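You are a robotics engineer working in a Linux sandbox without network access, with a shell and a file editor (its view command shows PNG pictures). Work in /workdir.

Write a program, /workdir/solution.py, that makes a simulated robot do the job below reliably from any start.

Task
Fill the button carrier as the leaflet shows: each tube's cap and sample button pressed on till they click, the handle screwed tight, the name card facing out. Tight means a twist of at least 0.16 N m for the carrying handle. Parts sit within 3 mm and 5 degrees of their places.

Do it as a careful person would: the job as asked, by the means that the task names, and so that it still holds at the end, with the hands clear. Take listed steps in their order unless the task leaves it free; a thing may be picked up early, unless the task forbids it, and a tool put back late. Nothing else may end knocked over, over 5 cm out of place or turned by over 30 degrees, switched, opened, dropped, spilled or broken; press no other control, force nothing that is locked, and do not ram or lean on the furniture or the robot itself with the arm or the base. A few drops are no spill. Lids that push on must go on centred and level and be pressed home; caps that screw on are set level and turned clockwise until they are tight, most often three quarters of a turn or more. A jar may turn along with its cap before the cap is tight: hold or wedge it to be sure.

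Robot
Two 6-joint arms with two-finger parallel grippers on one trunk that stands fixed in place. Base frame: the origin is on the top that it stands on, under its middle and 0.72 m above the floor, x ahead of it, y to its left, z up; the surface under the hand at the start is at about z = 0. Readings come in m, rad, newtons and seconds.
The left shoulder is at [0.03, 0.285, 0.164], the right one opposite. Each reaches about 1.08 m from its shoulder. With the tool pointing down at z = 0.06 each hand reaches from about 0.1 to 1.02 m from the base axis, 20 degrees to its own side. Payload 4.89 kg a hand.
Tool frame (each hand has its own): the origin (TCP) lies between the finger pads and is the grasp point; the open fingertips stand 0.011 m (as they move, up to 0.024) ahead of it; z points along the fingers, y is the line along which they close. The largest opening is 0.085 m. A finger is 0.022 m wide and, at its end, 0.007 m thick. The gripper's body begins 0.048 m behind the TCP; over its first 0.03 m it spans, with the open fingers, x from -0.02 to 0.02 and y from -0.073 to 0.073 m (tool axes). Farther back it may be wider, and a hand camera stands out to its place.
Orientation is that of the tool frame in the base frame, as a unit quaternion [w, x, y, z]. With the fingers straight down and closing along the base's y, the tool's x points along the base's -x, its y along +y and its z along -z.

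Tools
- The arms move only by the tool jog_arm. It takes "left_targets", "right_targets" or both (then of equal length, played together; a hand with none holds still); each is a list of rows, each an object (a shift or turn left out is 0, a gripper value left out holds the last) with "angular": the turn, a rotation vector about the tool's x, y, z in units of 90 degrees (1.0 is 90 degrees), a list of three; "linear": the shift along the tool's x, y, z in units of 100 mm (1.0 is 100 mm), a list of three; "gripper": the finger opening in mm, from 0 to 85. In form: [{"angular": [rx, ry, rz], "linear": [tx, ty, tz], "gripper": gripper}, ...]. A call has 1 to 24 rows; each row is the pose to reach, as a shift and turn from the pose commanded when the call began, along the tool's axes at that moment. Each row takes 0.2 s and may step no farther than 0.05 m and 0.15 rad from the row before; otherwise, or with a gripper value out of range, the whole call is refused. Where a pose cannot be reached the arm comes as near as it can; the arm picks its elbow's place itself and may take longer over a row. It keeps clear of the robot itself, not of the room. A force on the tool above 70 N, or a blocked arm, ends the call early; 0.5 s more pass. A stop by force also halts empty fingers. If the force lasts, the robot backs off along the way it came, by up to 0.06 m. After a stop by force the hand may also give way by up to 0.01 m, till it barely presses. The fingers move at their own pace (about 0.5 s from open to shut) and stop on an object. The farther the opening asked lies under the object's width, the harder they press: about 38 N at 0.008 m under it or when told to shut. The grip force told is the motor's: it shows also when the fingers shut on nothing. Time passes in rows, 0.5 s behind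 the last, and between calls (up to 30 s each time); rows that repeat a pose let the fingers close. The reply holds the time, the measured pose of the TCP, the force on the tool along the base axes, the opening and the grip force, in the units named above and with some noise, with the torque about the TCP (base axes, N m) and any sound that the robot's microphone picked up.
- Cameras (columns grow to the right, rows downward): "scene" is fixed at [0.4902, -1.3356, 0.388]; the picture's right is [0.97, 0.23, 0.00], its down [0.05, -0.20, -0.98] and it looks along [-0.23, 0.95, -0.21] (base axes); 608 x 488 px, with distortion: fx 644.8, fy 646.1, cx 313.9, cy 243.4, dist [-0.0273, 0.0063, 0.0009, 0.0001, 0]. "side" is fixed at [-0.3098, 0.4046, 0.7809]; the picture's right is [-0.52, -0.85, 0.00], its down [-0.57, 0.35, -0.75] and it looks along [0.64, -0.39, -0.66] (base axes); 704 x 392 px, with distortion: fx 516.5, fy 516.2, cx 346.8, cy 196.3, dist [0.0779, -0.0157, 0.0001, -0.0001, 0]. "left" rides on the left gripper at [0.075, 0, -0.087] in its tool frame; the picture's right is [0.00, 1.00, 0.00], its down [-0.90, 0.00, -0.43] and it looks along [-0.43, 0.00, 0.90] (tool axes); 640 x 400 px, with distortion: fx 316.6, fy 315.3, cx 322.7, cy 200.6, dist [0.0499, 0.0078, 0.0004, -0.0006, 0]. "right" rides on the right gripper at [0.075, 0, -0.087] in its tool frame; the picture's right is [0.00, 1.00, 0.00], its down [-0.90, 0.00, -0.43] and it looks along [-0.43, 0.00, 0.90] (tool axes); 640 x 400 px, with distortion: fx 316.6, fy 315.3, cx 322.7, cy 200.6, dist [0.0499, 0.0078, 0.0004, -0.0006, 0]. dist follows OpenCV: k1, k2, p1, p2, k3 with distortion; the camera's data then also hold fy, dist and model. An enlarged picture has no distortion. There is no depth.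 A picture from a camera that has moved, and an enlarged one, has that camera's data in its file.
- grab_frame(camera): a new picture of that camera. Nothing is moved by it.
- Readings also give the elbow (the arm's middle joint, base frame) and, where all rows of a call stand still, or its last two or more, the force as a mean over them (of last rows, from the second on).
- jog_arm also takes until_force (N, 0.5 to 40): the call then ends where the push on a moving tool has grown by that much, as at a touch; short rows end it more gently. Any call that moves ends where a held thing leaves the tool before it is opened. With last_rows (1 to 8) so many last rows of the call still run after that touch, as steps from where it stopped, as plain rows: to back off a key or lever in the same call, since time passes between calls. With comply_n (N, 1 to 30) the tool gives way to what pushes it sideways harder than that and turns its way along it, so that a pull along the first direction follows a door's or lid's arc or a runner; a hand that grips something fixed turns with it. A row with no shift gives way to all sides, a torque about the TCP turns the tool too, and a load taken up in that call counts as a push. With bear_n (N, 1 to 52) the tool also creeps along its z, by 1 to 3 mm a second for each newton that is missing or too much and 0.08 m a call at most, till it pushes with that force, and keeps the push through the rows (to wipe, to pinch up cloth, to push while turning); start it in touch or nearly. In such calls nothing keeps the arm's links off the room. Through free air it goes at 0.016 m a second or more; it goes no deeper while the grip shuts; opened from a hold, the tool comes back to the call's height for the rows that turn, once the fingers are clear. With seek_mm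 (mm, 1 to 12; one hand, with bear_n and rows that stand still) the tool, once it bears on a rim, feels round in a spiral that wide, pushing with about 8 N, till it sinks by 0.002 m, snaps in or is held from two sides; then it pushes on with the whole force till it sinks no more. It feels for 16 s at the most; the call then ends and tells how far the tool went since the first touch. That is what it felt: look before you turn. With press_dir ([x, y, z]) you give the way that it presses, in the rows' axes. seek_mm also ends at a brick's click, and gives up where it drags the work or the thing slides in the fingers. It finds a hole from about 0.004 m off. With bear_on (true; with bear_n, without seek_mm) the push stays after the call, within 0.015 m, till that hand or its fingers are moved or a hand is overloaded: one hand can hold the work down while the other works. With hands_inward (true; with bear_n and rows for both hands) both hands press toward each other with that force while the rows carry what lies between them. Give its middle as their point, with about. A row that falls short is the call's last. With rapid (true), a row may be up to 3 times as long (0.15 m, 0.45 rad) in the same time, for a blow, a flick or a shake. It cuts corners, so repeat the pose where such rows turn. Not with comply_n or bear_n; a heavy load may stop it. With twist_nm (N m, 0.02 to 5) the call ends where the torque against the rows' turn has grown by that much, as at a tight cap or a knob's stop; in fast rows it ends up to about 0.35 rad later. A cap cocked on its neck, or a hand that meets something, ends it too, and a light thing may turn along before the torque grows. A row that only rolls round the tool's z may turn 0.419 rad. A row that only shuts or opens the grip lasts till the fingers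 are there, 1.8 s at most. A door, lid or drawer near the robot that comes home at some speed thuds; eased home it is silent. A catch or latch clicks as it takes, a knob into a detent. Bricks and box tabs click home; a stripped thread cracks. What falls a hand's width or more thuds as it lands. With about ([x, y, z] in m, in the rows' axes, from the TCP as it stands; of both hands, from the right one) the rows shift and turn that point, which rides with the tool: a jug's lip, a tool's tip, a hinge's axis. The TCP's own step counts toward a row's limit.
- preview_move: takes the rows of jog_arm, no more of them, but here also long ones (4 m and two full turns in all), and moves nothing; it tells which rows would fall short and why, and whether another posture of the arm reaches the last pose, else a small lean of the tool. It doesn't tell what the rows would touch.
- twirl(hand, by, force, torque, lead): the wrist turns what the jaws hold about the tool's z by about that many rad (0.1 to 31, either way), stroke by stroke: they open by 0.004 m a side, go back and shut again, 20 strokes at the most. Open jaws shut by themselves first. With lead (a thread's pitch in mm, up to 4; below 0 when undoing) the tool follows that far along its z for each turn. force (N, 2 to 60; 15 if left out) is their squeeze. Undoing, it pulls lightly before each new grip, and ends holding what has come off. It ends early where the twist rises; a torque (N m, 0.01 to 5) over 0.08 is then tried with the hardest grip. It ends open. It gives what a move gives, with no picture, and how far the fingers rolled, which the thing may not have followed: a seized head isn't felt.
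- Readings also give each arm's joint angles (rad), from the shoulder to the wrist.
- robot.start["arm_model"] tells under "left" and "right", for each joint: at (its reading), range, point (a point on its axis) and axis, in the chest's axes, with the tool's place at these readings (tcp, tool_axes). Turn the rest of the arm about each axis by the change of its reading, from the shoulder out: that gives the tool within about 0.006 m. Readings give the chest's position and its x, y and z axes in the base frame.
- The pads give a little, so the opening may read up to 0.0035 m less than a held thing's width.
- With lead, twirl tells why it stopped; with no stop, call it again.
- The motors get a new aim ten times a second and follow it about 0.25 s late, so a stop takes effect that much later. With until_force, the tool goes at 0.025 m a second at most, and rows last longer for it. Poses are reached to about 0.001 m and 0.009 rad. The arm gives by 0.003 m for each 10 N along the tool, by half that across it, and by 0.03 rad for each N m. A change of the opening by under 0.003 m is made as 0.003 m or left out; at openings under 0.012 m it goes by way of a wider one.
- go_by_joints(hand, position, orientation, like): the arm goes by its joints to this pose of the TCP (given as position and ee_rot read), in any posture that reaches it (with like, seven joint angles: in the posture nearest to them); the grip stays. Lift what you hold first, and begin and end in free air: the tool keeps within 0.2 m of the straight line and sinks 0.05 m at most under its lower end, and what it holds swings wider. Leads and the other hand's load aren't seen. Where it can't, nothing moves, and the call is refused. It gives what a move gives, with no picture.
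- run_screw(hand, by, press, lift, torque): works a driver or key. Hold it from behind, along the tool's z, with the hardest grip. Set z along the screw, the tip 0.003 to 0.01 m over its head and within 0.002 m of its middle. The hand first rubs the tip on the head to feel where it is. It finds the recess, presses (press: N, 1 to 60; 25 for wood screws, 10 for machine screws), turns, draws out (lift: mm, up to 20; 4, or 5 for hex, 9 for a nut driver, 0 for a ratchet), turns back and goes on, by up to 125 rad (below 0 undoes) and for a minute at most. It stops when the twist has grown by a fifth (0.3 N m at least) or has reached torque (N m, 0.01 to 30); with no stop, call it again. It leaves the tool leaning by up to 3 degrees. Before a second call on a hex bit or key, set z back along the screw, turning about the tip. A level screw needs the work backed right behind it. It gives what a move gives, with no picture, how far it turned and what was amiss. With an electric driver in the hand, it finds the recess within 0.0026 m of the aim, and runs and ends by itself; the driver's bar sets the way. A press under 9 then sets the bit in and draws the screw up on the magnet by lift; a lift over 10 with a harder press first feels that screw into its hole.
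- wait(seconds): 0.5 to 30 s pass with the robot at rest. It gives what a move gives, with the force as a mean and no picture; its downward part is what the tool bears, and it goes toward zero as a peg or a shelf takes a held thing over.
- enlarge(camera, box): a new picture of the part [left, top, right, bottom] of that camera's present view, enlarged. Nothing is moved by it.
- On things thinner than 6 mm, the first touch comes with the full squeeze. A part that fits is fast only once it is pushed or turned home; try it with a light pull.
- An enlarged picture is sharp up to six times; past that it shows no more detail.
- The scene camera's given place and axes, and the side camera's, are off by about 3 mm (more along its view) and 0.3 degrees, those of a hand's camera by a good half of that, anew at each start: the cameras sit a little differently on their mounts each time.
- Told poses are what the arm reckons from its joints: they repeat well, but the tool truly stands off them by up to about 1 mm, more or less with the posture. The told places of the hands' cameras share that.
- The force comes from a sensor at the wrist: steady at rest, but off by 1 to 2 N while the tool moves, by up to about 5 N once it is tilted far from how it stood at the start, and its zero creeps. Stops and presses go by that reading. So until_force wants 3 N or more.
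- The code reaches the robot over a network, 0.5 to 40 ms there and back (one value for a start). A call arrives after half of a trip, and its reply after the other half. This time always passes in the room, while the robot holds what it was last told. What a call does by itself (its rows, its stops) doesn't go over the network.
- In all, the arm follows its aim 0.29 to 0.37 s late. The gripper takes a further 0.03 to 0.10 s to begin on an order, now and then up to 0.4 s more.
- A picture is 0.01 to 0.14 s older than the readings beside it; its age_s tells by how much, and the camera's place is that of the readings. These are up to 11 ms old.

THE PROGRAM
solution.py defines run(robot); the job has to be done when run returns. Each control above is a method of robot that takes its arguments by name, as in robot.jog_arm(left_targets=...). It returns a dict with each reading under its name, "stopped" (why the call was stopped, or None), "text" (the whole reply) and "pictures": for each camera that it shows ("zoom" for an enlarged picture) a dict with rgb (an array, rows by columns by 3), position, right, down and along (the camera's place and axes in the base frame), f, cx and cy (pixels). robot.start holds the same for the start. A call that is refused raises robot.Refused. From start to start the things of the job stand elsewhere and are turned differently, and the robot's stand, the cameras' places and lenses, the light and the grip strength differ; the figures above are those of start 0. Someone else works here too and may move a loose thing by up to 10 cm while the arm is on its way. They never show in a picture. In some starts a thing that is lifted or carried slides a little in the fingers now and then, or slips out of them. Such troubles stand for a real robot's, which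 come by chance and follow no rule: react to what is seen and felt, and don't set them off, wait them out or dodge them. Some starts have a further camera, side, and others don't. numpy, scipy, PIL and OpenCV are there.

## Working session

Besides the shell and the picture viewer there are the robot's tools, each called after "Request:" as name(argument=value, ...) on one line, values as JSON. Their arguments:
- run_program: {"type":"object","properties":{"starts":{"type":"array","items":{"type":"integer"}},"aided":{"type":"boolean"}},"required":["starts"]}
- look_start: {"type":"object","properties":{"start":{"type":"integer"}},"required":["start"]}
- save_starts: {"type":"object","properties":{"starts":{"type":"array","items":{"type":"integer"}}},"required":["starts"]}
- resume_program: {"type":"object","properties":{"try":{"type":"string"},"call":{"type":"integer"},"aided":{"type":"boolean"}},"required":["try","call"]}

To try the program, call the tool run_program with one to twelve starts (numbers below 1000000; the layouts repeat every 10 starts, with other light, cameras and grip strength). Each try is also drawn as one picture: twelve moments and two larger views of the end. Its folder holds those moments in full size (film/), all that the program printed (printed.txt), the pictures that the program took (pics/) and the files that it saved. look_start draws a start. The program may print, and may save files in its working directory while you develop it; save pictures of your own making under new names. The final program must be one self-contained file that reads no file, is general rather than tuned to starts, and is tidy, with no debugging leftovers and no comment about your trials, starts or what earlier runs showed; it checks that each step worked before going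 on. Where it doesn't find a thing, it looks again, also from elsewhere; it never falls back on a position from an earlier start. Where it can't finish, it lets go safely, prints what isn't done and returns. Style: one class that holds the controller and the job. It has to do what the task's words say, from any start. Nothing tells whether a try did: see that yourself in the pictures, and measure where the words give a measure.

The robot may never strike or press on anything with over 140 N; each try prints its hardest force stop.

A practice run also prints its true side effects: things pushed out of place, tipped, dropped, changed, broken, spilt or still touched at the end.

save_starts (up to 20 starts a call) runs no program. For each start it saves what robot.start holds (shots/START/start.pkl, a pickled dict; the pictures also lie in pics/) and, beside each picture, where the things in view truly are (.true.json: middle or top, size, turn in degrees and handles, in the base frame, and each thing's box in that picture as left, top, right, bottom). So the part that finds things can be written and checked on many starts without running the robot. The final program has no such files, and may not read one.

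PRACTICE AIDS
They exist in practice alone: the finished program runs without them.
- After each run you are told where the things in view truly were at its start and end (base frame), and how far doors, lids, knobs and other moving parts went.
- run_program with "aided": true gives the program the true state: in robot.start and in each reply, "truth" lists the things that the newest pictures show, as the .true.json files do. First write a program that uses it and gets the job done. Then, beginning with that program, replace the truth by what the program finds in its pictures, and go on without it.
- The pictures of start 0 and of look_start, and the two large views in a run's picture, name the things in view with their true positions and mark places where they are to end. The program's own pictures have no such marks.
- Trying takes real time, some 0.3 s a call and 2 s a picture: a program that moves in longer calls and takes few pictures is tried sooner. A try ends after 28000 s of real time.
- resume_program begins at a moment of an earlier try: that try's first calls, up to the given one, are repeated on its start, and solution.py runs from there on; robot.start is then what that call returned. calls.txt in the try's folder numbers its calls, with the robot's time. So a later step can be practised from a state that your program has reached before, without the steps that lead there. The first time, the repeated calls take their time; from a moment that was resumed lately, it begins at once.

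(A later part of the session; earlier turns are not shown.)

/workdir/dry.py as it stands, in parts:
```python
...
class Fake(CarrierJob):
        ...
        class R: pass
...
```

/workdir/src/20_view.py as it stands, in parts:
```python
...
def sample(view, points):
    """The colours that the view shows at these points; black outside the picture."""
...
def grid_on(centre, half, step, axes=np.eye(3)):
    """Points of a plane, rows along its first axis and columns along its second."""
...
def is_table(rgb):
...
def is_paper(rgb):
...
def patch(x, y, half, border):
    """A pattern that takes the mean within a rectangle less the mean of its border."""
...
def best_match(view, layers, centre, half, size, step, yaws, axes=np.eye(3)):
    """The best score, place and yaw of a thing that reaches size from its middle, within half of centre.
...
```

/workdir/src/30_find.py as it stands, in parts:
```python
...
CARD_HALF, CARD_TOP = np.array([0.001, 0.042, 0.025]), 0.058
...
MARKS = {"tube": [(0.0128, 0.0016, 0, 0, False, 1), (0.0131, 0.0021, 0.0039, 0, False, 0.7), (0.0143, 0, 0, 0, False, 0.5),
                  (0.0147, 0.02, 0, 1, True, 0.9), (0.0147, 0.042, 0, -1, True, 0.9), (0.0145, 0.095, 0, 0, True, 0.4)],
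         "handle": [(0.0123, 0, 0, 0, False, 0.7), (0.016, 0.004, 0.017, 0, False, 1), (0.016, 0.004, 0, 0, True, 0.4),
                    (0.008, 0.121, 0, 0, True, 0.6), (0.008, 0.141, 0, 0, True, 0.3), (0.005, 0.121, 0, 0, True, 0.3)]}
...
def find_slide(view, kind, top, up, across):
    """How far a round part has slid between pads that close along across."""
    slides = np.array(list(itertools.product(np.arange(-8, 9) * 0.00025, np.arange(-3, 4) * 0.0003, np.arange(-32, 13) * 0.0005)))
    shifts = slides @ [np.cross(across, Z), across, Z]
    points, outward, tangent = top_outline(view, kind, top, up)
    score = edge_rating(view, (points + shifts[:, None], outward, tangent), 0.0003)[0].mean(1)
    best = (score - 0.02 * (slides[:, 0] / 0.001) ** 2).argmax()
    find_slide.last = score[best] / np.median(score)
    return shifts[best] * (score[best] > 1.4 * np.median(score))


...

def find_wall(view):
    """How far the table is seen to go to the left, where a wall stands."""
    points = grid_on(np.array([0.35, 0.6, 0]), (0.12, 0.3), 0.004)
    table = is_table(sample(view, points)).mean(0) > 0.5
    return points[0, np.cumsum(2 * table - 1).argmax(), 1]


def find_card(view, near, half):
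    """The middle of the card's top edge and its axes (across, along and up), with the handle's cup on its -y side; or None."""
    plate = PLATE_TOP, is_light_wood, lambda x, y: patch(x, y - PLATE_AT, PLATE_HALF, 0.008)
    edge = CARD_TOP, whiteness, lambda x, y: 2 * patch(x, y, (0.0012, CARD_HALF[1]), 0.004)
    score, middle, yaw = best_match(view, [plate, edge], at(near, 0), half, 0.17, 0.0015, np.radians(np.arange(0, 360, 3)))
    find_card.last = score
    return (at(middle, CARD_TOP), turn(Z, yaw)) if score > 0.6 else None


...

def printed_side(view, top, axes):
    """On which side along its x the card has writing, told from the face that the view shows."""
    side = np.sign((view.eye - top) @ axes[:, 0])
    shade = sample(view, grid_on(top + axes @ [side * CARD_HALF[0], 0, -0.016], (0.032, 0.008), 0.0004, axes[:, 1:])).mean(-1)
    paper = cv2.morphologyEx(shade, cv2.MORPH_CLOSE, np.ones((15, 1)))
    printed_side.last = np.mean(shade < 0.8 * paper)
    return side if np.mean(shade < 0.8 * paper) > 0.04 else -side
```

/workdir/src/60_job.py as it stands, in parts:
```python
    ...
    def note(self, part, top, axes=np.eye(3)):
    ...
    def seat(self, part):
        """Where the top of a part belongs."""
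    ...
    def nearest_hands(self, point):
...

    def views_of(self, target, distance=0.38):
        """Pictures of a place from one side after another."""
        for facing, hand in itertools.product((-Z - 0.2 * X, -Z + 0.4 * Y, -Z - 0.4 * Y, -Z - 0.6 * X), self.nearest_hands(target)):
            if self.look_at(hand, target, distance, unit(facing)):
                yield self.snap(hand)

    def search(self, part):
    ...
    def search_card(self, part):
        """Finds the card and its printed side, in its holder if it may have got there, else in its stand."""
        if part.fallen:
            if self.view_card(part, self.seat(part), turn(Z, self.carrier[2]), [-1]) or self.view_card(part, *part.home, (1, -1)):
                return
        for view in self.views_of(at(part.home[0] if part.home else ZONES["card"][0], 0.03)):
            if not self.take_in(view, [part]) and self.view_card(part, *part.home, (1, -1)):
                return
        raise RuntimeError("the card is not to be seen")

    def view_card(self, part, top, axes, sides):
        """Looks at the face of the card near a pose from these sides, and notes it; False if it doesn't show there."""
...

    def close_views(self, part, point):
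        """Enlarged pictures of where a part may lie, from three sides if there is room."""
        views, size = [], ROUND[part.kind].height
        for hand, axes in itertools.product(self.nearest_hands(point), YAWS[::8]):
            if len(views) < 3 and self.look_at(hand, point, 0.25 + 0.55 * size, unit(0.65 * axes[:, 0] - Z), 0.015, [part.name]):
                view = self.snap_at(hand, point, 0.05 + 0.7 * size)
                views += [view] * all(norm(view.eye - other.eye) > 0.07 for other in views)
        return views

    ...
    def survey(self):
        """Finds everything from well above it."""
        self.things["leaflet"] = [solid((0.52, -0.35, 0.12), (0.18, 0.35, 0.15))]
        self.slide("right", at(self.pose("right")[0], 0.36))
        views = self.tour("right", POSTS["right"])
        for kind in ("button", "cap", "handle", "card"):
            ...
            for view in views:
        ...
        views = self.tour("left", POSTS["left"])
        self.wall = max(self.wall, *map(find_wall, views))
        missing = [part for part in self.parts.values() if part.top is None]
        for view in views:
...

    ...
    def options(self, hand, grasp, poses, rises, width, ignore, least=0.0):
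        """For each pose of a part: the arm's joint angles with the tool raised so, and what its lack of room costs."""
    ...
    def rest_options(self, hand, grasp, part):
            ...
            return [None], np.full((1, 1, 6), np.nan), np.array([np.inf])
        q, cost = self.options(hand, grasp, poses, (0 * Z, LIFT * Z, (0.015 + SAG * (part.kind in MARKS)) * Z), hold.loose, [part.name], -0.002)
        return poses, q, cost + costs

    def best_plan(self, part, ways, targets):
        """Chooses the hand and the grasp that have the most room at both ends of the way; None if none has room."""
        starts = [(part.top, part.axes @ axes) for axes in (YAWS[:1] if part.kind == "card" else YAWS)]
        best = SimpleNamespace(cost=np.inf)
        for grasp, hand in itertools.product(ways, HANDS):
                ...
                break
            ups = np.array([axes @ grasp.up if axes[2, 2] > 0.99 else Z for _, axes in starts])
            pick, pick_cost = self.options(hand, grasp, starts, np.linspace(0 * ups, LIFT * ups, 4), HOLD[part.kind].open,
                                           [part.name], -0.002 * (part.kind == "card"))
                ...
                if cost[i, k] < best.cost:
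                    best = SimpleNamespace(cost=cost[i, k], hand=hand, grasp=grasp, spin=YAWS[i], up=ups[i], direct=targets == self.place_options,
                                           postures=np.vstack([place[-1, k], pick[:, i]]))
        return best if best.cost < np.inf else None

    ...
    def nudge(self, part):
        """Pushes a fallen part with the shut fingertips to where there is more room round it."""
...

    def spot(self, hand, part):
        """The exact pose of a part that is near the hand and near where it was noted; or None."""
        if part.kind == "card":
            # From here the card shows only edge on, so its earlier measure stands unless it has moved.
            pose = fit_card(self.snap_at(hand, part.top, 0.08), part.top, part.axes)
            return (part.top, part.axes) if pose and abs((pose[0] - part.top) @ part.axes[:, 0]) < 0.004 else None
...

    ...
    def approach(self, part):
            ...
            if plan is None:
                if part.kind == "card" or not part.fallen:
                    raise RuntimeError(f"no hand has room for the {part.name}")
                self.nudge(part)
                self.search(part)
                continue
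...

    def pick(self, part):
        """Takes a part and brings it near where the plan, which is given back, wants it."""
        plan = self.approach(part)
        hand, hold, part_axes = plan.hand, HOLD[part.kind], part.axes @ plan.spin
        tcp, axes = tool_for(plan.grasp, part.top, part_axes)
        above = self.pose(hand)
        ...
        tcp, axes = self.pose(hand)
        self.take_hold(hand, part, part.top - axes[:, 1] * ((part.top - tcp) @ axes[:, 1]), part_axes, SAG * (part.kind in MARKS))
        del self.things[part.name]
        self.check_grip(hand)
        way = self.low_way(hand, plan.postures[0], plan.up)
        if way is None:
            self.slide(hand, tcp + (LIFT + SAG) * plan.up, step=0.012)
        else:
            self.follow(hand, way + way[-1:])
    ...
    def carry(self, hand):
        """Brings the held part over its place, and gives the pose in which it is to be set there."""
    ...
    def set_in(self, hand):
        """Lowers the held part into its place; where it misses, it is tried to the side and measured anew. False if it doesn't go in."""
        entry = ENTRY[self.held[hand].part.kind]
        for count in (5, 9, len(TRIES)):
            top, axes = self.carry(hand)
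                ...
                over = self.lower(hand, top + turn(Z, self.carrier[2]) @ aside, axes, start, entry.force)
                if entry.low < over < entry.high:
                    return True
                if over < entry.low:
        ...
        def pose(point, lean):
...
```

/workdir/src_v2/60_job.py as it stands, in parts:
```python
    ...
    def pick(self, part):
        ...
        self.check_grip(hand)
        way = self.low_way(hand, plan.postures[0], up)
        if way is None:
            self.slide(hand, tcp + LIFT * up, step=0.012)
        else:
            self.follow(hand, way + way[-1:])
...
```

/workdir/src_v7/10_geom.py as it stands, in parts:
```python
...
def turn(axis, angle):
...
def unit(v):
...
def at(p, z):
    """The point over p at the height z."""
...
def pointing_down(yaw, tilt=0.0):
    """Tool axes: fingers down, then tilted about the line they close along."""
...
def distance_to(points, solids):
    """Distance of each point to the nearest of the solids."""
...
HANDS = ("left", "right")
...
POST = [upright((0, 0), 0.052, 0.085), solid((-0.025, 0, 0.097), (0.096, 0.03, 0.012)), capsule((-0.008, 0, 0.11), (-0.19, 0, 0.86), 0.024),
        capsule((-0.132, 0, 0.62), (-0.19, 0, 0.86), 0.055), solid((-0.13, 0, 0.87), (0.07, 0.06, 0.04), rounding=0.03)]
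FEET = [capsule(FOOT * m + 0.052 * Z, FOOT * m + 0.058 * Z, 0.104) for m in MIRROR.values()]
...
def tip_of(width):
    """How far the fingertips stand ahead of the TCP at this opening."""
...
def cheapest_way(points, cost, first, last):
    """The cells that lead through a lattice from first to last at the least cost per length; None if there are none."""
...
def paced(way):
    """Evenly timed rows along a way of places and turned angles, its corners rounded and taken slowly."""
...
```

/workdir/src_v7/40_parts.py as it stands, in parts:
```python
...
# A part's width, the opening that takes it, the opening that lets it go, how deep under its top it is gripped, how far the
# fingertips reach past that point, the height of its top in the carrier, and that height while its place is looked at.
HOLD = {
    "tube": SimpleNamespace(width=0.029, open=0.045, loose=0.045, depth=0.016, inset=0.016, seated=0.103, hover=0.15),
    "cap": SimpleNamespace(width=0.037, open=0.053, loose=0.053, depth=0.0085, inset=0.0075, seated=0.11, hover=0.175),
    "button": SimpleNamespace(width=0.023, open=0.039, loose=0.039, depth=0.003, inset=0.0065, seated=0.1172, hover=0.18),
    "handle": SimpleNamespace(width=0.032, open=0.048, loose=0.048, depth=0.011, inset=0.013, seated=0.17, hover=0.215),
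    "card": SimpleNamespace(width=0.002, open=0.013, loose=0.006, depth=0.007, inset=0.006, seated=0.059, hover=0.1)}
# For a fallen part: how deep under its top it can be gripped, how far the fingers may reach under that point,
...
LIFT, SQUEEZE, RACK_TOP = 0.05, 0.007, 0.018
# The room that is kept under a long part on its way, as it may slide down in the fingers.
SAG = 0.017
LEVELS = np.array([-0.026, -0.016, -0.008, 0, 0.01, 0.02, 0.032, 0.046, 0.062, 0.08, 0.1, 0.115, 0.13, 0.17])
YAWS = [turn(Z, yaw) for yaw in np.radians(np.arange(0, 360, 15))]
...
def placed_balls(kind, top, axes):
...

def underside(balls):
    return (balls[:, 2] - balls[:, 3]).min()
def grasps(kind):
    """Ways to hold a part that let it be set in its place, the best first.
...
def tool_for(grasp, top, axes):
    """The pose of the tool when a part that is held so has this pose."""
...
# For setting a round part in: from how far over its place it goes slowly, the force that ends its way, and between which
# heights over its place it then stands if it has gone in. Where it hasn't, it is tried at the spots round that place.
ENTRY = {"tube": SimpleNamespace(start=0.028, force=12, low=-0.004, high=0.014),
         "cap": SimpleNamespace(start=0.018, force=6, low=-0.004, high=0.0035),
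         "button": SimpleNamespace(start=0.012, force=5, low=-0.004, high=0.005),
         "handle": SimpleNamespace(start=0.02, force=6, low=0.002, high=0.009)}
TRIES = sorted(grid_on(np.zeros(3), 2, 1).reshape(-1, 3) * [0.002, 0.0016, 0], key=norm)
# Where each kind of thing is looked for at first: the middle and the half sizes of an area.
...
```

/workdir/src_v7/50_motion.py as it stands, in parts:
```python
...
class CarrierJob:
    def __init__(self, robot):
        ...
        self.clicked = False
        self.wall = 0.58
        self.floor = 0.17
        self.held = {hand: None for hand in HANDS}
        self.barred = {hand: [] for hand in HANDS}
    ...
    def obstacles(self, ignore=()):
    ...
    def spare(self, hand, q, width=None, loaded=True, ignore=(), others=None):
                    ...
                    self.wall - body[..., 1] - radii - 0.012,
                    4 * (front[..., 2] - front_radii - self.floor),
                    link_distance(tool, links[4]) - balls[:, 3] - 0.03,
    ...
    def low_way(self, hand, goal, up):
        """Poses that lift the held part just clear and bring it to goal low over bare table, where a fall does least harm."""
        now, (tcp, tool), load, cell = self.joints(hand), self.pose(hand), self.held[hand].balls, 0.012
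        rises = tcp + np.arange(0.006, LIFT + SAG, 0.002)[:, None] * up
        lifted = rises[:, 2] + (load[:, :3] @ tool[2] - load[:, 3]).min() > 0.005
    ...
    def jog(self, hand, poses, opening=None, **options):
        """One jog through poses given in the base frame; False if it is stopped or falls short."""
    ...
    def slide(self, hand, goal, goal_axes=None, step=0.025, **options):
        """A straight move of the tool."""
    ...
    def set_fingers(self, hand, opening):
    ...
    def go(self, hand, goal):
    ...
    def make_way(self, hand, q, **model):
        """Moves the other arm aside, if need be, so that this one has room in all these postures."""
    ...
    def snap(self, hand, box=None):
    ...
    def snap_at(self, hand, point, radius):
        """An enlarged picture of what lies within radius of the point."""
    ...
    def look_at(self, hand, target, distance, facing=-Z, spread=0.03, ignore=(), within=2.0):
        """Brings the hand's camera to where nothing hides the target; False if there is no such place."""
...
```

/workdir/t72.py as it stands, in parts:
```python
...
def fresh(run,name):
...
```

View /workdir/v/a.png

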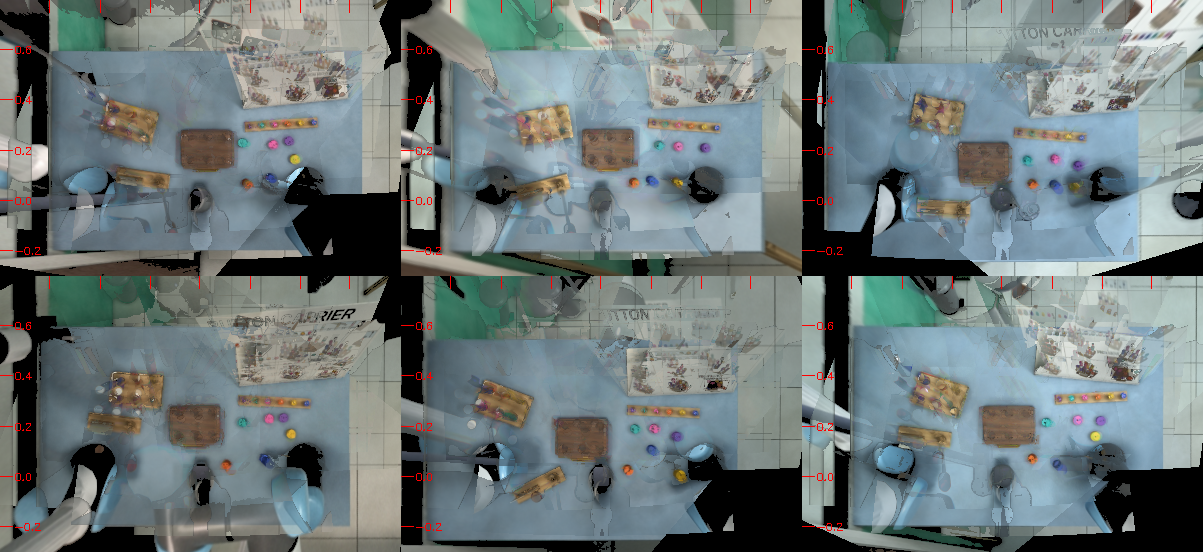

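View /workdir/start0/pics/000_side.png

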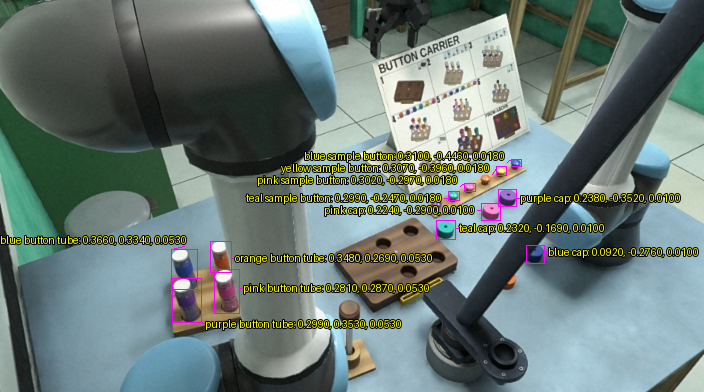

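```bash
cd /workdir; cp -r src src_v8; python3 - <<'E'
def sub(p,a,b):
    s=open(p).read(); assert s.count(a)==1,(p,a,s.count(a)); open(p,'w').write(s.replace(a,b))
sub('src/30_find.py',"best = (score - 0.02 * (slides[:, 0] / 0.001) ** 2).argmax()","best = (score - 0.02 * (slides[:, 0] / 0.001) ** 2 - np.minimum(40 * np.abs(slides[:, 2]), 0.1)).argmax()")
sub('src/40_parts.py','''# heights over its place it then stands if it has gone in. Where it hasn't, it is tried at the spots round that place.
ENTRY = {"tube": SimpleNamespace(start=0.028, force=12, low=-0.004, high=0.014),
         "cap": SimpleNamespace(start=0.018, force=6, low=-0.004, high=0.0035),
         "button": SimpleNamespace(start=0.012, force=5, low=-0.004, high=0.005),
         "handle": SimpleNamespace(start=0.02, force=6, low=0.002, high=0.009)}''','''# heights over its place it then stands if it has gone in. Where it hasn't, it is tried at the spots round that place.
# It may stand higher by the slack if it has sunk clearly deeper than at another spot.
ENTRY = {"tube": SimpleNamespace(start=0.028, force=12, low=-0.004, high=0.014, slack=0),
         "cap": SimpleNamespace(start=0.018, force=6, low=-0.004, high=0.0035, slack=0),
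         "button": SimpleNamespace(start=0.012, force=5, low=-0.004, high=0.0045, slack=0.0035),
         "handle": SimpleNamespace(start=0.02, force=6, low=0.002, high=0.009, slack=0)}''')
sub('src/60_job.py','''        entry = ENTRY[self.held[hand].part.kind]
''','''        entry, touches = ENTRY[self.held[hand].part.kind], []
''')
sub('src/60_job.py','''                if entry.low < over < entry.high:
''','''                touches.append(self.pose(hand)[0][2])
                if entry.low < over < entry.high + entry.slack * (touches[-1] < max(touches) - 0.0013):
''')
E
sed -n 175,220p src/10_geom.py; cat t53.py; cat t72.py | head -30
```

```text
    tcp, axes = tcp[0], axes[0]
    return [capsule(a[0], b[0], r + bulge) for (a, b, r), bulge in zip(links, (0, 0, 0.018, 0.005, 0, 0, 0, 0))] + [
        solid(tcp + axes @ [0, 0, -0.05], (0.02, 0.07, 0.075), axes=axes),
        solid(tcp + axes @ [0.022, 0, -0.105], (0.08, 0.04, 0.025), axes=axes)]


def eased(count):
    """Fractions of a move that begins and ends gently."""
    t = np.arange(1, count + 1) / count
    return t * t * (3 - 2 * t)


def cheapest_way(points, cost, first, last):
    """The cells that lead through a lattice from first to last at the least cost per length; None if there are none."""
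    cells = np.pad(np.arange(cost.size).reshape(cost.shape), 1, constant_values=-1)
    a = np.tile(np.arange(cost.size), 5)
    b = np.concatenate([np.roll(cells, step, (0, 1, 2))[1:-1, 1:-1, 1:-1].ravel()
                        for step in ((1, 0, 0), (0, 1, 0), (0, 0, 1), (1, 1, 0), (1, -1, 0))])
    first, last = np.ravel_multi_index(np.transpose([first, last]), cost.shape)
    weight = (norm(points.reshape(-1, 3)[a] - points.reshape(-1, 3)[b], axis=1) + 1e-4) * (cost.flat[a] + cost.flat[b])
    good = (b >= 0) & np.isfinite(weight)
    total, before = dijkstra(coo_matrix((weight[good], (a[good], b[good])), (cost.size, cost.size)).tocsr(), False, first, True)
    if not np.isfinite(total[last]):
        return None
    way = [last]
    while way[-1] != first:
        way.append(before[way[-1]])
    return np.unravel_index(way[::-1], cost.shape)


def resampled(rows, lengths, fractions):
    """Rows at these fractions of a way whose steps have these lengths."""
    marks = np.r_[0, np.cumsum(lengths + 1e-9)]
    return np.stack([np.interp(fractions * marks[-1], marks, column) for column in rows.T], 1)


def paced(way):
    """Evenly timed rows along a way of places and turned angles, its corners rounded and taken slowly."""
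    lengths = norm(np.diff(way * [1, 1, 1, 0.1], axis=0), axis=1)
    fine = resampled(way, lengths, np.linspace(0, 1, int(lengths.sum() / 0.002) + 3))
    steps = np.diff(uniform_filter1d(np.pad(fine, ((5, 5), (0, 0)), "edge"), 11, axis=0, mode="nearest"), axis=0)
    bends = norm(np.gradient(unit(steps * [1, 1, 1, 0.1]), axis=0), axis=1)
    times = np.max([norm(steps[:, :3], axis=1) / 0.022, np.abs(steps[:, 3]) / 0.1, bends / 0.6], 0)
    return resampled(way[0] + np.vstack([np.zeros(4), np.cumsum(steps, 0)]), times, eased(int(1.2 * times.sum()) + 2))
from dry import *
import glob
np.set_printoptions(precision=2,suppress=True,linewidth=190)
def load(run,name):
    start=pickle.load(open('shots/1/start.pkl','rb')); j=Fake(start)
    ck=pickle.load(open(glob.glob(f'runs/{run}*/**/ck_{name}*.pkl',recursive=True)[0],'rb')); vars(j).update(ck)
    for h in HANDS: j.jog(h,[tuple(x[0] for x in forward(h,PARKED[1])[:2])])
    return j
if __name__=='__main__':
  j=load('031_start31','purple_button'); p=j.parts['button','purple']
  for top in ((0.276,-0.2206,0),(0.305,0.1876,0.018)):
    j.note(p,np.array(top),turn(Y,np.pi))
    for g in makeshift_grasps(p):
        if norm(g.tcp[:2])<0.1:
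          for hand in HANDS:
            starts=[(p.top,p.axes@a) for a in YAWS]
            _,c=j.options(hand,g,starts,np.linspace(0*Z,LIFT*Z,4),HOLD['button'].open,[p.name])
            poses,q,rc=j.rest_options(hand,g,p)
            tilt=np.degrees(np.arcsin((p.axes@g.axes)[2,0]))
            if abs(tilt)>40: print(hand,'tilt %.0f'%tilt,g.tcp*1e3,'pick %.2f'%c.min(),'rest %.2f'%rc.min())
from t53 import *
import copy
def fresh(run,name):
    j=load(run,name)
    for p in j.parts.values(): p.rests=[]
    j.note_carrier(j.carrier); return j
if __name__=='__main__':
  kind=sys.argv[1]
  for top,yaw in [((0.1057,-0.01),y) for y in (0,50,90,130)]+[((0.09,0.05),90),((0.08,-0.07),0)]:
    j=fresh('042_start62' if kind=='cap' else '042_start61','orange_cap' if kind=='cap' else 'orange_button'); p=j.parts[kind,'orange']; p.fallen=True
    ax=turn(Z,np.radians(yaw))@turn(Y,np.pi/2 if kind=='cap' else np.pi*(yaw%20>0)+np.radians(32)*(yaw%20==0)); t=at(top,0)+(0.009*ax[:,2]); t[2]-=underside(placed_balls(kind,t,ax)); j.note(p,t,ax)
    for k in range(3):
        t0=time.time(); pl=j.plan(p); print(top,yaw,p.top*1e3,'plan',pl and (pl.hand,pl.direct,round(pl.cost,1)),'%.1fs'%(time.time()-t0),flush=True)
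        if pl: break
        t0=time.time()
        try: j.nudge(p); print('   nudged','%.1fs'%(time.time()-t0))
        except RuntimeError as e: print('  ',e,'%.1fs'%(time.time()-t0)); break
```

```bash
cd /workdir; cat dry.py | head -60; python3 - <<'E'
def sub(p,a,b):
    s=open(p).read(); assert s.count(a)==1,(p,a,s.count(a)); open(p,'w').write(s.replace(a,b))
sub('src/50_motion.py',"4 * (front[..., 2] - front_radii - self.floor),","4 * (np.maximum(front[..., 2] - self.floor, front[..., 0] - self.edge) - front_radii),")
sub('src/50_motion.py',"        self.wall = 0.58\n","        self.wall = 0.58\n        self.edge = np.inf\n")
E
cat > t83.py <<'E'
from t72 import *
for run,edge in (('044_start70',0.6),('044_start74',0.55)):
    j=fresh(run,'card'); j.edge=edge; p=j.parts['card',None]; print(run,j.wall)
    for yaw in (-60,-45,-30,-15,0,15,30,45,60):
        row=[]
        for y in np.arange(-0.05,0.46,0.05):
            best=''
            for up in (1,-1):
                ax=turn(Z,np.radians(yaw))@turn(Y,np.pi/2)@turn(Z,np.pi*(up<0)); mid=np.array([edge-0.008,y,0.001]); top=mid+0.025*ax[:,2]
                ok=set()
                for g in grasps('card'):
                    for hand in HANDS:
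                        q,c=j.options(hand,g,[(top,ax)],np.linspace(0*Z,LIFT*Z,4),0.013,['card'],0.0)
                        if c[0]<np.inf: ok.add(hand[0]+('+' if g.tcp[1]*ax[1,1]>0 else '-'))
                if up==1: best=''.join(sorted(ok))
                break
            row.append(f'{best:8s}')
        print(f'{yaw:4d}',''.join(row))
E
time python3 t83.py
```

```text
from lib import *; from d8 import *
import sys,time
from t7 import views
class Fake(CarrierJob):
    def __init__(s,start):
        class R: pass
        r=R(); r.start=start; super().__init__(r); s.state={k:v for k,v in start.items() if k!='pictures'}; s.rows=0
    def jog(s,hand,poses,opening=None,**o):
        p,ax=poses[-1]; q=inverse(hand,p,ax)[0]; assert np.isfinite(q).all(),("ik",p,ax)
        x,y,z,w=Rotation.from_matrix(ax).as_quat(); s.state.update({hand+'_position':p,hand+'_ee_rot':[w,x,y,z],hand+'_joint angles':np.insert(q,2,0),'stopped':None}); s.rows+=len(poses); return True
    def set_fingers(s,hand,o): s.state[hand+'_grip_width']=o if o>0.039 or not getattr(s,'cur',None) else max(o,HOLD[s.cur.kind].width)
    def spot(s,h,p): return p.top,p.axes
    def check_hold(s,h): return True
    def check_grip(s,h): pass
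    def sight_seat(s,h,p): return s.seat(p)
    def snap(s,h,box=None): return None
    def low_way(s,h,g,up):
        w=super().low_way(h,g,up)
        if w is None: print('  no low way',s.held[h].part.name)
        return w
def setup(n):
    start=pickle.load(open(f'shots/{n%10 if n%10!=6 else 6}/start.pkl','rb')); j=Fake(start); V,T,D=views(20+n%10)
    j.slide('right',at(j.pose('right')[0],0.36)); miss=list(j.parts.values())
    for k in 'ACDB':
        if k in V: miss=j.take_in(V[k],miss)
    for p in miss:
        j.note(p,at(T[p.colour+' button tube']['centre'],0.1)); p.home=p.top,p.axes
    for p in miss: j.note_stand(p)
    j.floor=0.0; j.read_leaflet([V['A']]); j.search_carrier([V['C']]); j.wall=find_wall(V['D']) if 'D' in V else 0.592
    return j
if __name__=='__main__':
  for n in map(int,sys.argv[1:]):
    j=setup(n); t=time.time(); line=f'{n}:'
    for p in j.steps():
        try:
            j.cur=p; pl=j.plan(p); line+=f' {p.kind[0]}{pl.hand[0].upper()}{np.degrees(np.arcsin(pl.grasp.axes[2,0])):.0f}/{pl.cost:.1f}'
            h=j.pick(p).hand; top,ax=j.carry(h)
            if p.kind=='card': line+=f' along {pl.grasp.tcp[1]*1e3:.0f} lean {np.degrees(np.arccos(min(ax[2,2],1))):.0f}'
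            j.slide(h,*tool_for(j.held[h],top,ax)); j.cur=None; j.release(h); p.placed=True; j.note_carrier(j.carrier)
            if p.kind in('cap','button'): j.upright_over(j.seat(p)+0.024*Z,0.04,j.width(h),[q.name for q in j.parts.values() if q.colour==p.colour])
            if p.kind=='handle': j.upright_over(j.seat(p),0.055,0.048,[p.name])
        except RuntimeError as e:
            line+=f' !!{e}!!'; pickle.dump({k:v for k,v in vars(j).items() if k not in('robot','cameras')},open(f'fail{n}.pkl','wb')); j.held={h:None for h in HANDS}; p.placed=True; j.note_carrier(j.carrier)
    print(line,f'rows {j.rows} {time.time()-t:.0f}s',flush=True)
044_start70 0.5920000000000003
 -60                                                         l+      l+      l+      l+      
 -45                                                         l+      l+      l+      l+      
 -30                                                         l+      l+      l+      l+      
 -15                                                                 l+      l+              
   0                                                 l+      l+      l+l-    l-      l-      
  15                                                 l-      l-      l-                      
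  30                 l-      l-      l-      l-      l-      l-                              
  45 l-      l-      l-      l-      l-      l-      l-                                      
  60 l-      l-      l-      l-      l-                                                      
044_start74 0.6920000000000004
 -60                                         l+      l+      l+      l+      l+      l+      
 -45                                         l+      l+      l+      l+      l+      l+      
 -30                                         l+      l+      l+      l+      l+      l+      
 -15                                 l+      l+      l+      l+      l+      l+      l+      
   0                 l+      l+      l+l-    l+l-    l+l-    l+l-    l+l-    l+l-    l+l-    
  15                 l-      l-      l-      l-      l-      l-      l-      l-      l-      
  30 l-      l-      l-      l-      l-      l-      l-      l-      l-      l-              
  45 l-      l-      l-      l-      l-      l-      l-      l-      l-                      
  60 l-      l-      l-      l-      l-      l-      l-                                      
real	2m56.609s
user	2m52.822s
sys	0m0.263s
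```

```bash
cd /workdir; python3 - <<'E'
def sub(p,a,b):
    s=open(p).read(); assert s.count(a)==1,(p,a,s.count(a)); open(p,'w').write(s.replace(a,b))
F='src/30_find.py'; J='src/60_job.py'; P='src/40_parts.py'
s=open(F).read()
a=s.index('def find_wall(view):'); b=s.index('def find_card(view')
s=s[:a]+'''def table_end(view, near, way, half):
    """How far the table is seen to go in a direction; half gives the sizes of the stretch that is looked at."""
    points = grid_on(near, half, 0.002, np.c_[way, np.cross(Z, way)])
    table = is_table(sample(view, points)).mean(1) > 0.5
    return points[np.cumsum(2 * table - 1).argmax(), 0] @ way


'''+s[b:]
a=s.index('def printed_side(view')
s=s[:a]+'''def find_sheet(view, top, axes, half, spread):
    """The card's top and axes where it has shifted by up to half and turned by up to spread degrees in its own plane; or None."""
    layer = 0.0, lambda rgb: 1.0 * is_paper(rgb) - is_table(rgb), lambda x, y: patch(x, y, CARD_HALF[1:], 0.008)
    middle = top - CARD_HALF[2] * axes[:, 2]
    for half, step, angles in ((half, 0.003, np.arange(-spread, spread + 1, 4)), (0.005, 0.0006, np.arange(-4, 4.1, 0.5))):
        score, middle, angle = best_match(view, [layer], middle, half, 0.062, step, np.radians(angles), np.roll(axes, -1, 1))
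        axes = axes @ turn(X, angle)
    find_sheet.last = score
    return (middle + CARD_HALF[2] * axes[:, 2], axes) if score > 1.15 else None


def ink(view, top, axes):
    """The share that is printed on of the upper half of the card's face that the view shows."""
    side = np.sign((view.eye - top) @ axes[:, 0])
    shade = sample(view, grid_on(top + axes @ [side * CARD_HALF[0], 0, -0.016], (0.032, 0.008), 0.0004, axes[:, 1:])).mean(-1)
    paper = cv2.morphologyEx(shade, cv2.MORPH_CLOSE, np.ones((15, 1)))
    ink.last = np.mean(shade < 0.8 * paper)
    return np.mean(shade < 0.8 * paper)


def printed_side(view, top, axes):
    """On which side along its x the card has writing, told from the face that the view shows."""
    return np.sign((view.eye - top) @ axes[:, 0]) * (1 if ink(view, top, axes) > 0.04 else -1)


def card_pose(middle, axes):
    return middle + CARD_HALF[2] * axes[:, 2], axes


def card_middle(top, axes):
    return top - CARD_HALF[2] * axes[:, 2]


def flat_axes(yaw, side):
    """The axes of a card that lies with this side along its x upward, its top toward yaw."""
    return turn(Z, yaw) @ turn(Y, np.pi / 2) @ turn(Z, np.pi * (side > 0))
'''
s=s.replace('''    middle = top - CARD_HALF[2] * axes[:, 2]
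    for half, step''','''    middle = card_middle(top, axes)
    for half, step''').replace("return (middle + CARD_HALF[2] * axes[:, 2], axes) if score > 1.15","return card_pose(middle, axes) if score > 1.15")
open(F,'w').write(s)
sub(J,"        self.wall = max(self.wall, *map(find_wall, views))\n","        self.wall = max(self.wall, *(table_end(view, np.array([0.35, 0.6, 0]), Y, (0.3, 0.12)) for view in views))\n")
sub(J,'''    def views_of(self, target, distance=0.38):
        """Pictures of a place from one side after another."""
        for facing, hand in itertools.product((-Z - 0.2 * X, -Z + 0.4 * Y, -Z - 0.4 * Y, -Z - 0.6 * X), self.nearest_hands(target)):
            if self.look_at(hand, target, distance, unit(facing)):
                yield self.snap(hand)
''','''    def hands_over(self, target, distance=0.38):
        """Points a hand's camera at a place from one side after another, and gives that hand each time."""
        for facing, hand in itertools.product((-Z - 0.2 * X, -Z + 0.4 * Y, -Z - 0.4 * Y, -Z - 0.6 * X), self.nearest_hands(target)):
            if self.look_at(hand, target, distance, unit(facing)):
                yield hand

    def views_of(self, target, distance=0.38):
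        return map(self.snap, self.hands_over(target, distance))
''')
sub(J,'''        """Finds the card and its printed side, in its holder if it may have got there, else in its stand."""
        if part.fallen:
            if self.view_card(part, self.seat(part), turn(Z, self.carrier[2]), [-1]) or self.view_card(part, *part.home, (1, -1)):
                return
''','''        """Finds the card and its printed side: in its holder or on the table if it may have got there, else in its stand."""
        if part.fallen:
            slots = [(self.seat(part), turn(Z, self.carrier[2]), [-1]), (*part.home, (1, -1))]
            if any(self.view_card(part, *slot) for slot in slots if not lies_flat(part)) or self.view_flat_card(part):
                return
''')
sub(J,'''    def close_views(self, part, point):
''','''    def view_flat_card(self, part):
        """Finds the card where it lies on the table, and notes it; False if it doesn't show there."""
        near = at(card_middle(part.top, part.axes), CARD_HALF[0])
        for hand in self.hands_over(near):
            pose = find_sheet(self.snap(hand), *card_pose(near, flat_axes(0, part.face)), 0.2, 90)
            if pose is None:
                continue
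            view = self.snap_at(hand, card_middle(*pose), 0.07)
            pose = find_sheet(view, *pose, 0.01, 8) or pose
            pose = max(pose, card_pose(card_middle(*pose), pose[1] @ turn(X, np.pi)), key=lambda pose: ink(view, *pose))
            if printed_side(view, *pose) != part.face:
                # Its back doesn't show where its top is, but a card that topples keeps the way that its ends point.
                over = turn(Y if pose[1][:, 1] @ part.axes[:, 1] > 0 else Z, np.pi)
                pose = card_pose(card_middle(*pose), pose[1] @ over)
            self.note(part, *pose)
            return True
        return False

    def close_views(self, part, point):
''')
sub(J,'''    def best_plan(self, part, ways, targets):
        """Chooses the hand and the grasp that have the most room at both ends of the way; None if none has room."""
        starts = [(part.top, part.axes @ axes) for axes in (YAWS[:1] if part.kind == "card" else YAWS)]
''','''    def best_plan(self, part, ways, targets, starts=None):
        """Chooses the hand, the grasp and the start that have the most room at both ends of the way; None if none has room."""
        starts = starts or [(part.top, part.axes @ axes) for axes in (YAWS[:1] if part.kind == "card" else YAWS)]
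''')
sub(J,'''            ups = np.array([axes @ grasp.up if axes[2, 2] > 0.99 else Z for _, axes in starts])
''','''            ups = np.array([axes[:, 2] / 2 if lies_flat(part) else axes @ grasp.up if axes[2, 2] > 0.99 else Z for _, axes in starts])
''')
sub(J,"grasp=grasp, spin=YAWS[i], up=ups[i], direct=targets == self.place_options,\n                                           postures=",
      "grasp=grasp, start=starts[i], up=ups[i],\n                                           direct=targets == self.place_options, postures=")
sub(J,'''        hand, hold, part_axes = plan.hand, HOLD[part.kind], part.axes @ plan.spin
''','''        hand, hold, part_axes = plan.hand, HOLD[part.kind], part.axes if part.kind == "card" else plan.start[1]
        up, sag = Z if lies_flat(part) else plan.up, HOLD[part.kind].sag
''')
sub(J,"part_axes, SAG * (part.kind in MARKS))","part_axes, sag)")
sub(J,'''        way = self.low_way(hand, plan.postures[0], plan.up)
        if way is None:
            self.slide(hand, tcp + (LIFT + SAG) * plan.up, step=0.012)
''','''        way = self.low_way(hand, plan.postures[0], up)
        if way is None:
            self.slide(hand, tcp + (LIFT + sag) * up, step=0.012)
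''')
sub(J,"(0.015 + SAG * (part.kind in MARKS)) * Z","(0.015 + hold.sag) * Z")
sub('src/50_motion.py',"np.arange(0.006, LIFT + SAG, 0.002)","np.arange(0.006, 0.07, 0.002)")
sub(P,'''# fingertips reach past that point, the height of its top in the carrier, and that height while its place is looked at.
''','''# fingertips reach past that point, the height of its top in the carrier, that height while its place is looked at, and
# the room that is kept under it on its way, as it may slide or swing down in the fingers.
''')
s=open(P).read()
for h,n in (("hover=0.15)","hover=0.15, sag=0.017)"),("hover=0.175)","hover=0.175, sag=0)"),("hover=0.18)","hover=0.18, sag=0)"),("hover=0.215)","hover=0.215, sag=0.017)"),("hover=0.1)","hover=0.112, sag=0.03)")):
    assert s.count(h)==1; s=s.replace(h,n)
s=s.replace('''# The room that is kept under a long part on its way, as it may slide down in the fingers.
SAG = 0.017
''','')
s=s.replace('''def underside(balls):''','''def lies_flat(part):
    return part.kind == "card" and part.axes[2, 2] < 0.1


def underside(balls):''')
open(P,'w').write(s)
sub(J,'''    def spot(self, hand, part):
        """The exact pose of a part that is near the hand and near where it was noted; or None."""
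        if part.kind == "card":
            # From here the card shows only edge on, so its earlier measure stands unless it has moved.
''','''    def edge_pose(self, part):
        """The pose in which a hand has the most room to take the flat card by a corner that juts out over the table's far edge."""
        if self.edge == np.inf:
            near = np.array([0.58, 0.25, 0])
            for view in itertools.islice(self.views_of(near), 2):
                self.edge = near[0] = table_end(view, near, X, (0.1, 0.05))
        starts = [card_pose(np.array([self.edge - 0.014, y, CARD_HALF[0]]), flat_axes(yaw, part.axes[2, 0]))
                  for y in np.arange(0.05, 0.42, 0.05) for yaw in (-0.6, 0.6) if self.edge < np.inf]
        plan = starts and self.best_plan(part, grasps("card"), self.place_options, starts)
        if not plan:
            raise RuntimeError("no hand has room to take the card at the table's edge")
        return plan.start

    def drag_way(self, part):
        """Poses in which the flat card gets round what stands on the table to the far edge."""
        top, axes = self.edge_pose(part)
        spin, spins = Rotation.from_matrix(part.axes @ axes.T).as_rotvec()[2], np.radians(np.arange(-180, 181, 15))
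        table, others = grid_on(card_middle(top, axes) - 0.38 * X, (0.38, 0.5), 0.01), self.obstacles([part.name]) + POST + FEET
        room, headroom = (np.float32(distance_to(table + rise * Z, others)) for rise in (0, 0.09))
        shapes = [np.all(np.abs(grid_on(0 * Z, 0.05, 0.01) @ turn(Z, angle) @ axes) < CARD_HALF + 0.003, -1) for angle in spins]
        gaps = np.dstack([cv2.erode(room, np.uint8(shape)) for shape in shapes])
        cost = 1 + 3000 * np.maximum(0.015 - gaps, 0) + 100 * np.maximum(0.08 - headroom, 0)[..., None]
        points, start = table[:, :, None] + 0.05 * spins[:, None] * Z, card_middle(part.top, part.axes)
        first = np.unravel_index(norm(points - start - 0.05 * spin * Z, axis=-1).argmin(), cost.shape)
        rows, columns, turns = cheapest_way(points, cost, first, (len(table) - 1, 50, 12))
        way = paced(np.vstack([np.r_[start, spin], np.c_[table[rows, columns], spins[turns]]]))
        return [(part.top, part.axes)] + [card_pose(row[:3], turn(Z, row[3]) @ axes) for row in way]

    def drag(self, part):
        """Drags the flat card under two fingertips toward the table's edge, as far as one hand has room."""
        poses, opening, strokes = self.drag_way(part)[:22], 0.03, []
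        for hand, yaw, tilt in itertools.product(HANDS, (0, np.pi), np.radians([0, 15, -15, 35, -35])):
            tool = pointing_down(np.arctan2(part.axes[1, 2], part.axes[0, 2]) + yaw, tilt)
            tcp = tool @ [0.011 * np.sign(tilt), 0, -tip_of(opening)] + 0.003 * Z - 0.032 * part.axes[:, 2]
            grasp = SimpleNamespace(tcp=tcp @ part.axes, axes=part.axes.T @ tool)
            q, cost = self.options(hand, grasp, poses, (0 * Z, LIFT * Z), opening, [part.name])
            count = np.argmin(np.r_[(cost < np.inf) & (np.abs(q[0] - np.vstack([q[0, :1], q[0, :-1]])).max(1) < 0.5), False])
            strokes.append((count - 2 * abs(tilt) - cost[:count].max(initial=0), hand, grasp, q[:, :count]))
        for _, hand, grasp, q in sorted(strokes, key=lambda stroke: -stroke[0]):
            if q.shape[1] > 2:
                self.set_fingers(hand, opening)
                if self.make_way(hand, q.reshape(-1, 6), ignore=[part.name]) and self.go(hand, q[-1, 0]):
                    tools = [tool_for(grasp, *pose) for pose in poses[:q.shape[1]]]
                    self.slide(hand, tools[0][0] - 0.005 * Z, step=0.005, until_force=4)
                    touch, axes = self.pose(hand)
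                    self.jog(hand, [(at(tcp, touch[2]), tool) for tcp, tool in tools + tools[-1:]], bear_n=5, press_dir=list(-axes[2]))
                    self.note(part, *poses[len(tools) - 1])
                    self.slide(hand, self.pose(hand)[0] + LIFT * Z, step=0.015)
                    return
        raise RuntimeError("no hand has room to drag the card")

    def spot(self, hand, part):
        """The exact pose of a part that is near the hand and near where it was noted; or None."""
        if lies_flat(part):
            return part.top, part.axes
        if part.kind == "card":
            # From here the card shows only edge on, so its earlier measure stands unless it has moved.
''')
sub(J,'''                if part.kind == "card" or not part.fallen:
                    raise RuntimeError(f"no hand has room for the {part.name}")
                self.nudge(part)
''','''                if not part.fallen or (part.kind == "card" and not lies_flat(part)):
                    raise RuntimeError(f"no hand has room for the {part.name}")
                (self.drag if part.kind == "card" else self.nudge)(part)
''')
E
sed -i 's/j.wall=find_wall(V\[.D.\]) if/j.wall=table_end(V["D"],np.array([0.35,0.6,0]),Y,(0.3,0.12)) if/' dry.py; sed -i 's/printed_side.last/ink.last/' devlog.py; grep -n "SAG\|spin\b" src/*.py | cut -c1-140
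cat > t84.py <<'E'
from t72 import *
for n in map(int,sys.argv[1:]):
    j=fresh(f'044_start7{n}','card'); j.edge=0.55 if n in(4,8) else 0.6; p=j.parts['card',None]; p.fallen=True; j.cur=p
    h=p.home[0]; mid=at(0.5*h+0.5*j.seat(p),0.001); R=np.random.default_rng(n)
    for _ in range(200):
        m=mid+R.normal(size=3)*[0.04,0.04,0]; ax=flat_axes(R.uniform(-3,3),R.choice([-1,1]))
        if distance_to(placed_balls('card',*card_pose(m,ax))[:,:3],j.obstacles(['card'])+POST+FEET).min()>0.004: break
    j.note(p,*card_pose(m,ax)); t=time.time(); line=f'{n}: {m*1e3}'
    try:
        for k in range(6):
            pl=j.plan(p)
            if pl: break
            j.drag(p); line+=f' > {card_middle(p.top,p.axes)[:2]*1e3}'
        line+=f' plan {pl.hand} {pl.cost:.1f}'; h=j.pick(p).hand; j.carry(h); line+=' carried'
    except RuntimeError as e: line+=f' !! {e}'
    print(line,f'{time.time()-t:.0f}s',flush=True)
E
(timeout 550 python3 t84.py 0 2 7 9 > d1.txt 2>&1 &) ; timeout 550 python3 t84.py 4 8 3 5; cat d1.txt
```

```text
src/50_motion.py:197:        spin = np.zeros(3) if goal_axes is None else Rotation.from_matrix(goal_axes @ axes.T).as_rotvec()
src/50_motion.py:198:        count = int(1.5 * max(norm(goal - tcp) / step, norm(spin) / 0.12)) + 1
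src/50_motion.py:199:        poses = [(tcp + t * (goal - tcp), turn(spin, t) @ axes) for t in eased(count)]
src/50_motion.py:211:            spin = Rotation.from_matrix(axes[1:] @ axes[:-1].transpose(0, 2, 1)).magnitude()
src/50_motion.py:212:            count = int(30 * max(norm(np.diff(tcp, axis=0), axis=1).max() / 0.042, spin.max() / 0.125)) + 1
src/60_job.py:404:        spin, spins = Rotation.from_matrix(part.axes @ axes.T).as_rotvec()[2], np.radians(np.arange(-180, 181, 15))
src/60_job.py:411:        first = np.unravel_index(norm(points - start - 0.05 * spin * Z, axis=-1).argmin(), cost.shape)
src/60_job.py:413:        way = paced(np.vstack([np.r_[start, spin], np.c_[table[rows, columns], spins[turns]]]))
  no low way card
4: [ 51.35 219.16   1.  ] > [106.83 240.06] > [186. 290.] > [186. 290.] > [236.   357.71] > [530.03 355.97] plan left 8.0 carried 55s
8: [ 48.15 247.75   1.  ] > [232.5 239. ] > [534.39 151.61] plan left 8.0 carried 22s
0: [173.81 177.67   1.  ] > [174.91 170.  ] > [182.33 163.67] > [236.9 140. ] > [441.4 110. ] > [586. 200.] plan left 8.1 carried 56s
2: [89.74 68.16  1.  ] !! no hand has room to drag the card 5s
Traceback (most recent call last):
  File "/workdir/t84.py", line 14, in <module>
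    line+=f' plan {pl.hand} {pl.cost:.1f}'; h=j.pick(p).hand; j.carry(h); line+=' carried'
                   ^^^^^^^
AttributeError: 'NoneType' object has no attribute 'hand'Traceback (most recent call last):
  File "/workdir/t84.py", line 14, in <module>
    line+=f' plan {pl.hand} {pl.cost:.1f}'; h=j.pick(p).hand; j.carry(h); line+=' carried'
                   ^^^^^^^
AttributeError: 'NoneType' object has no attribute 'hand'
```

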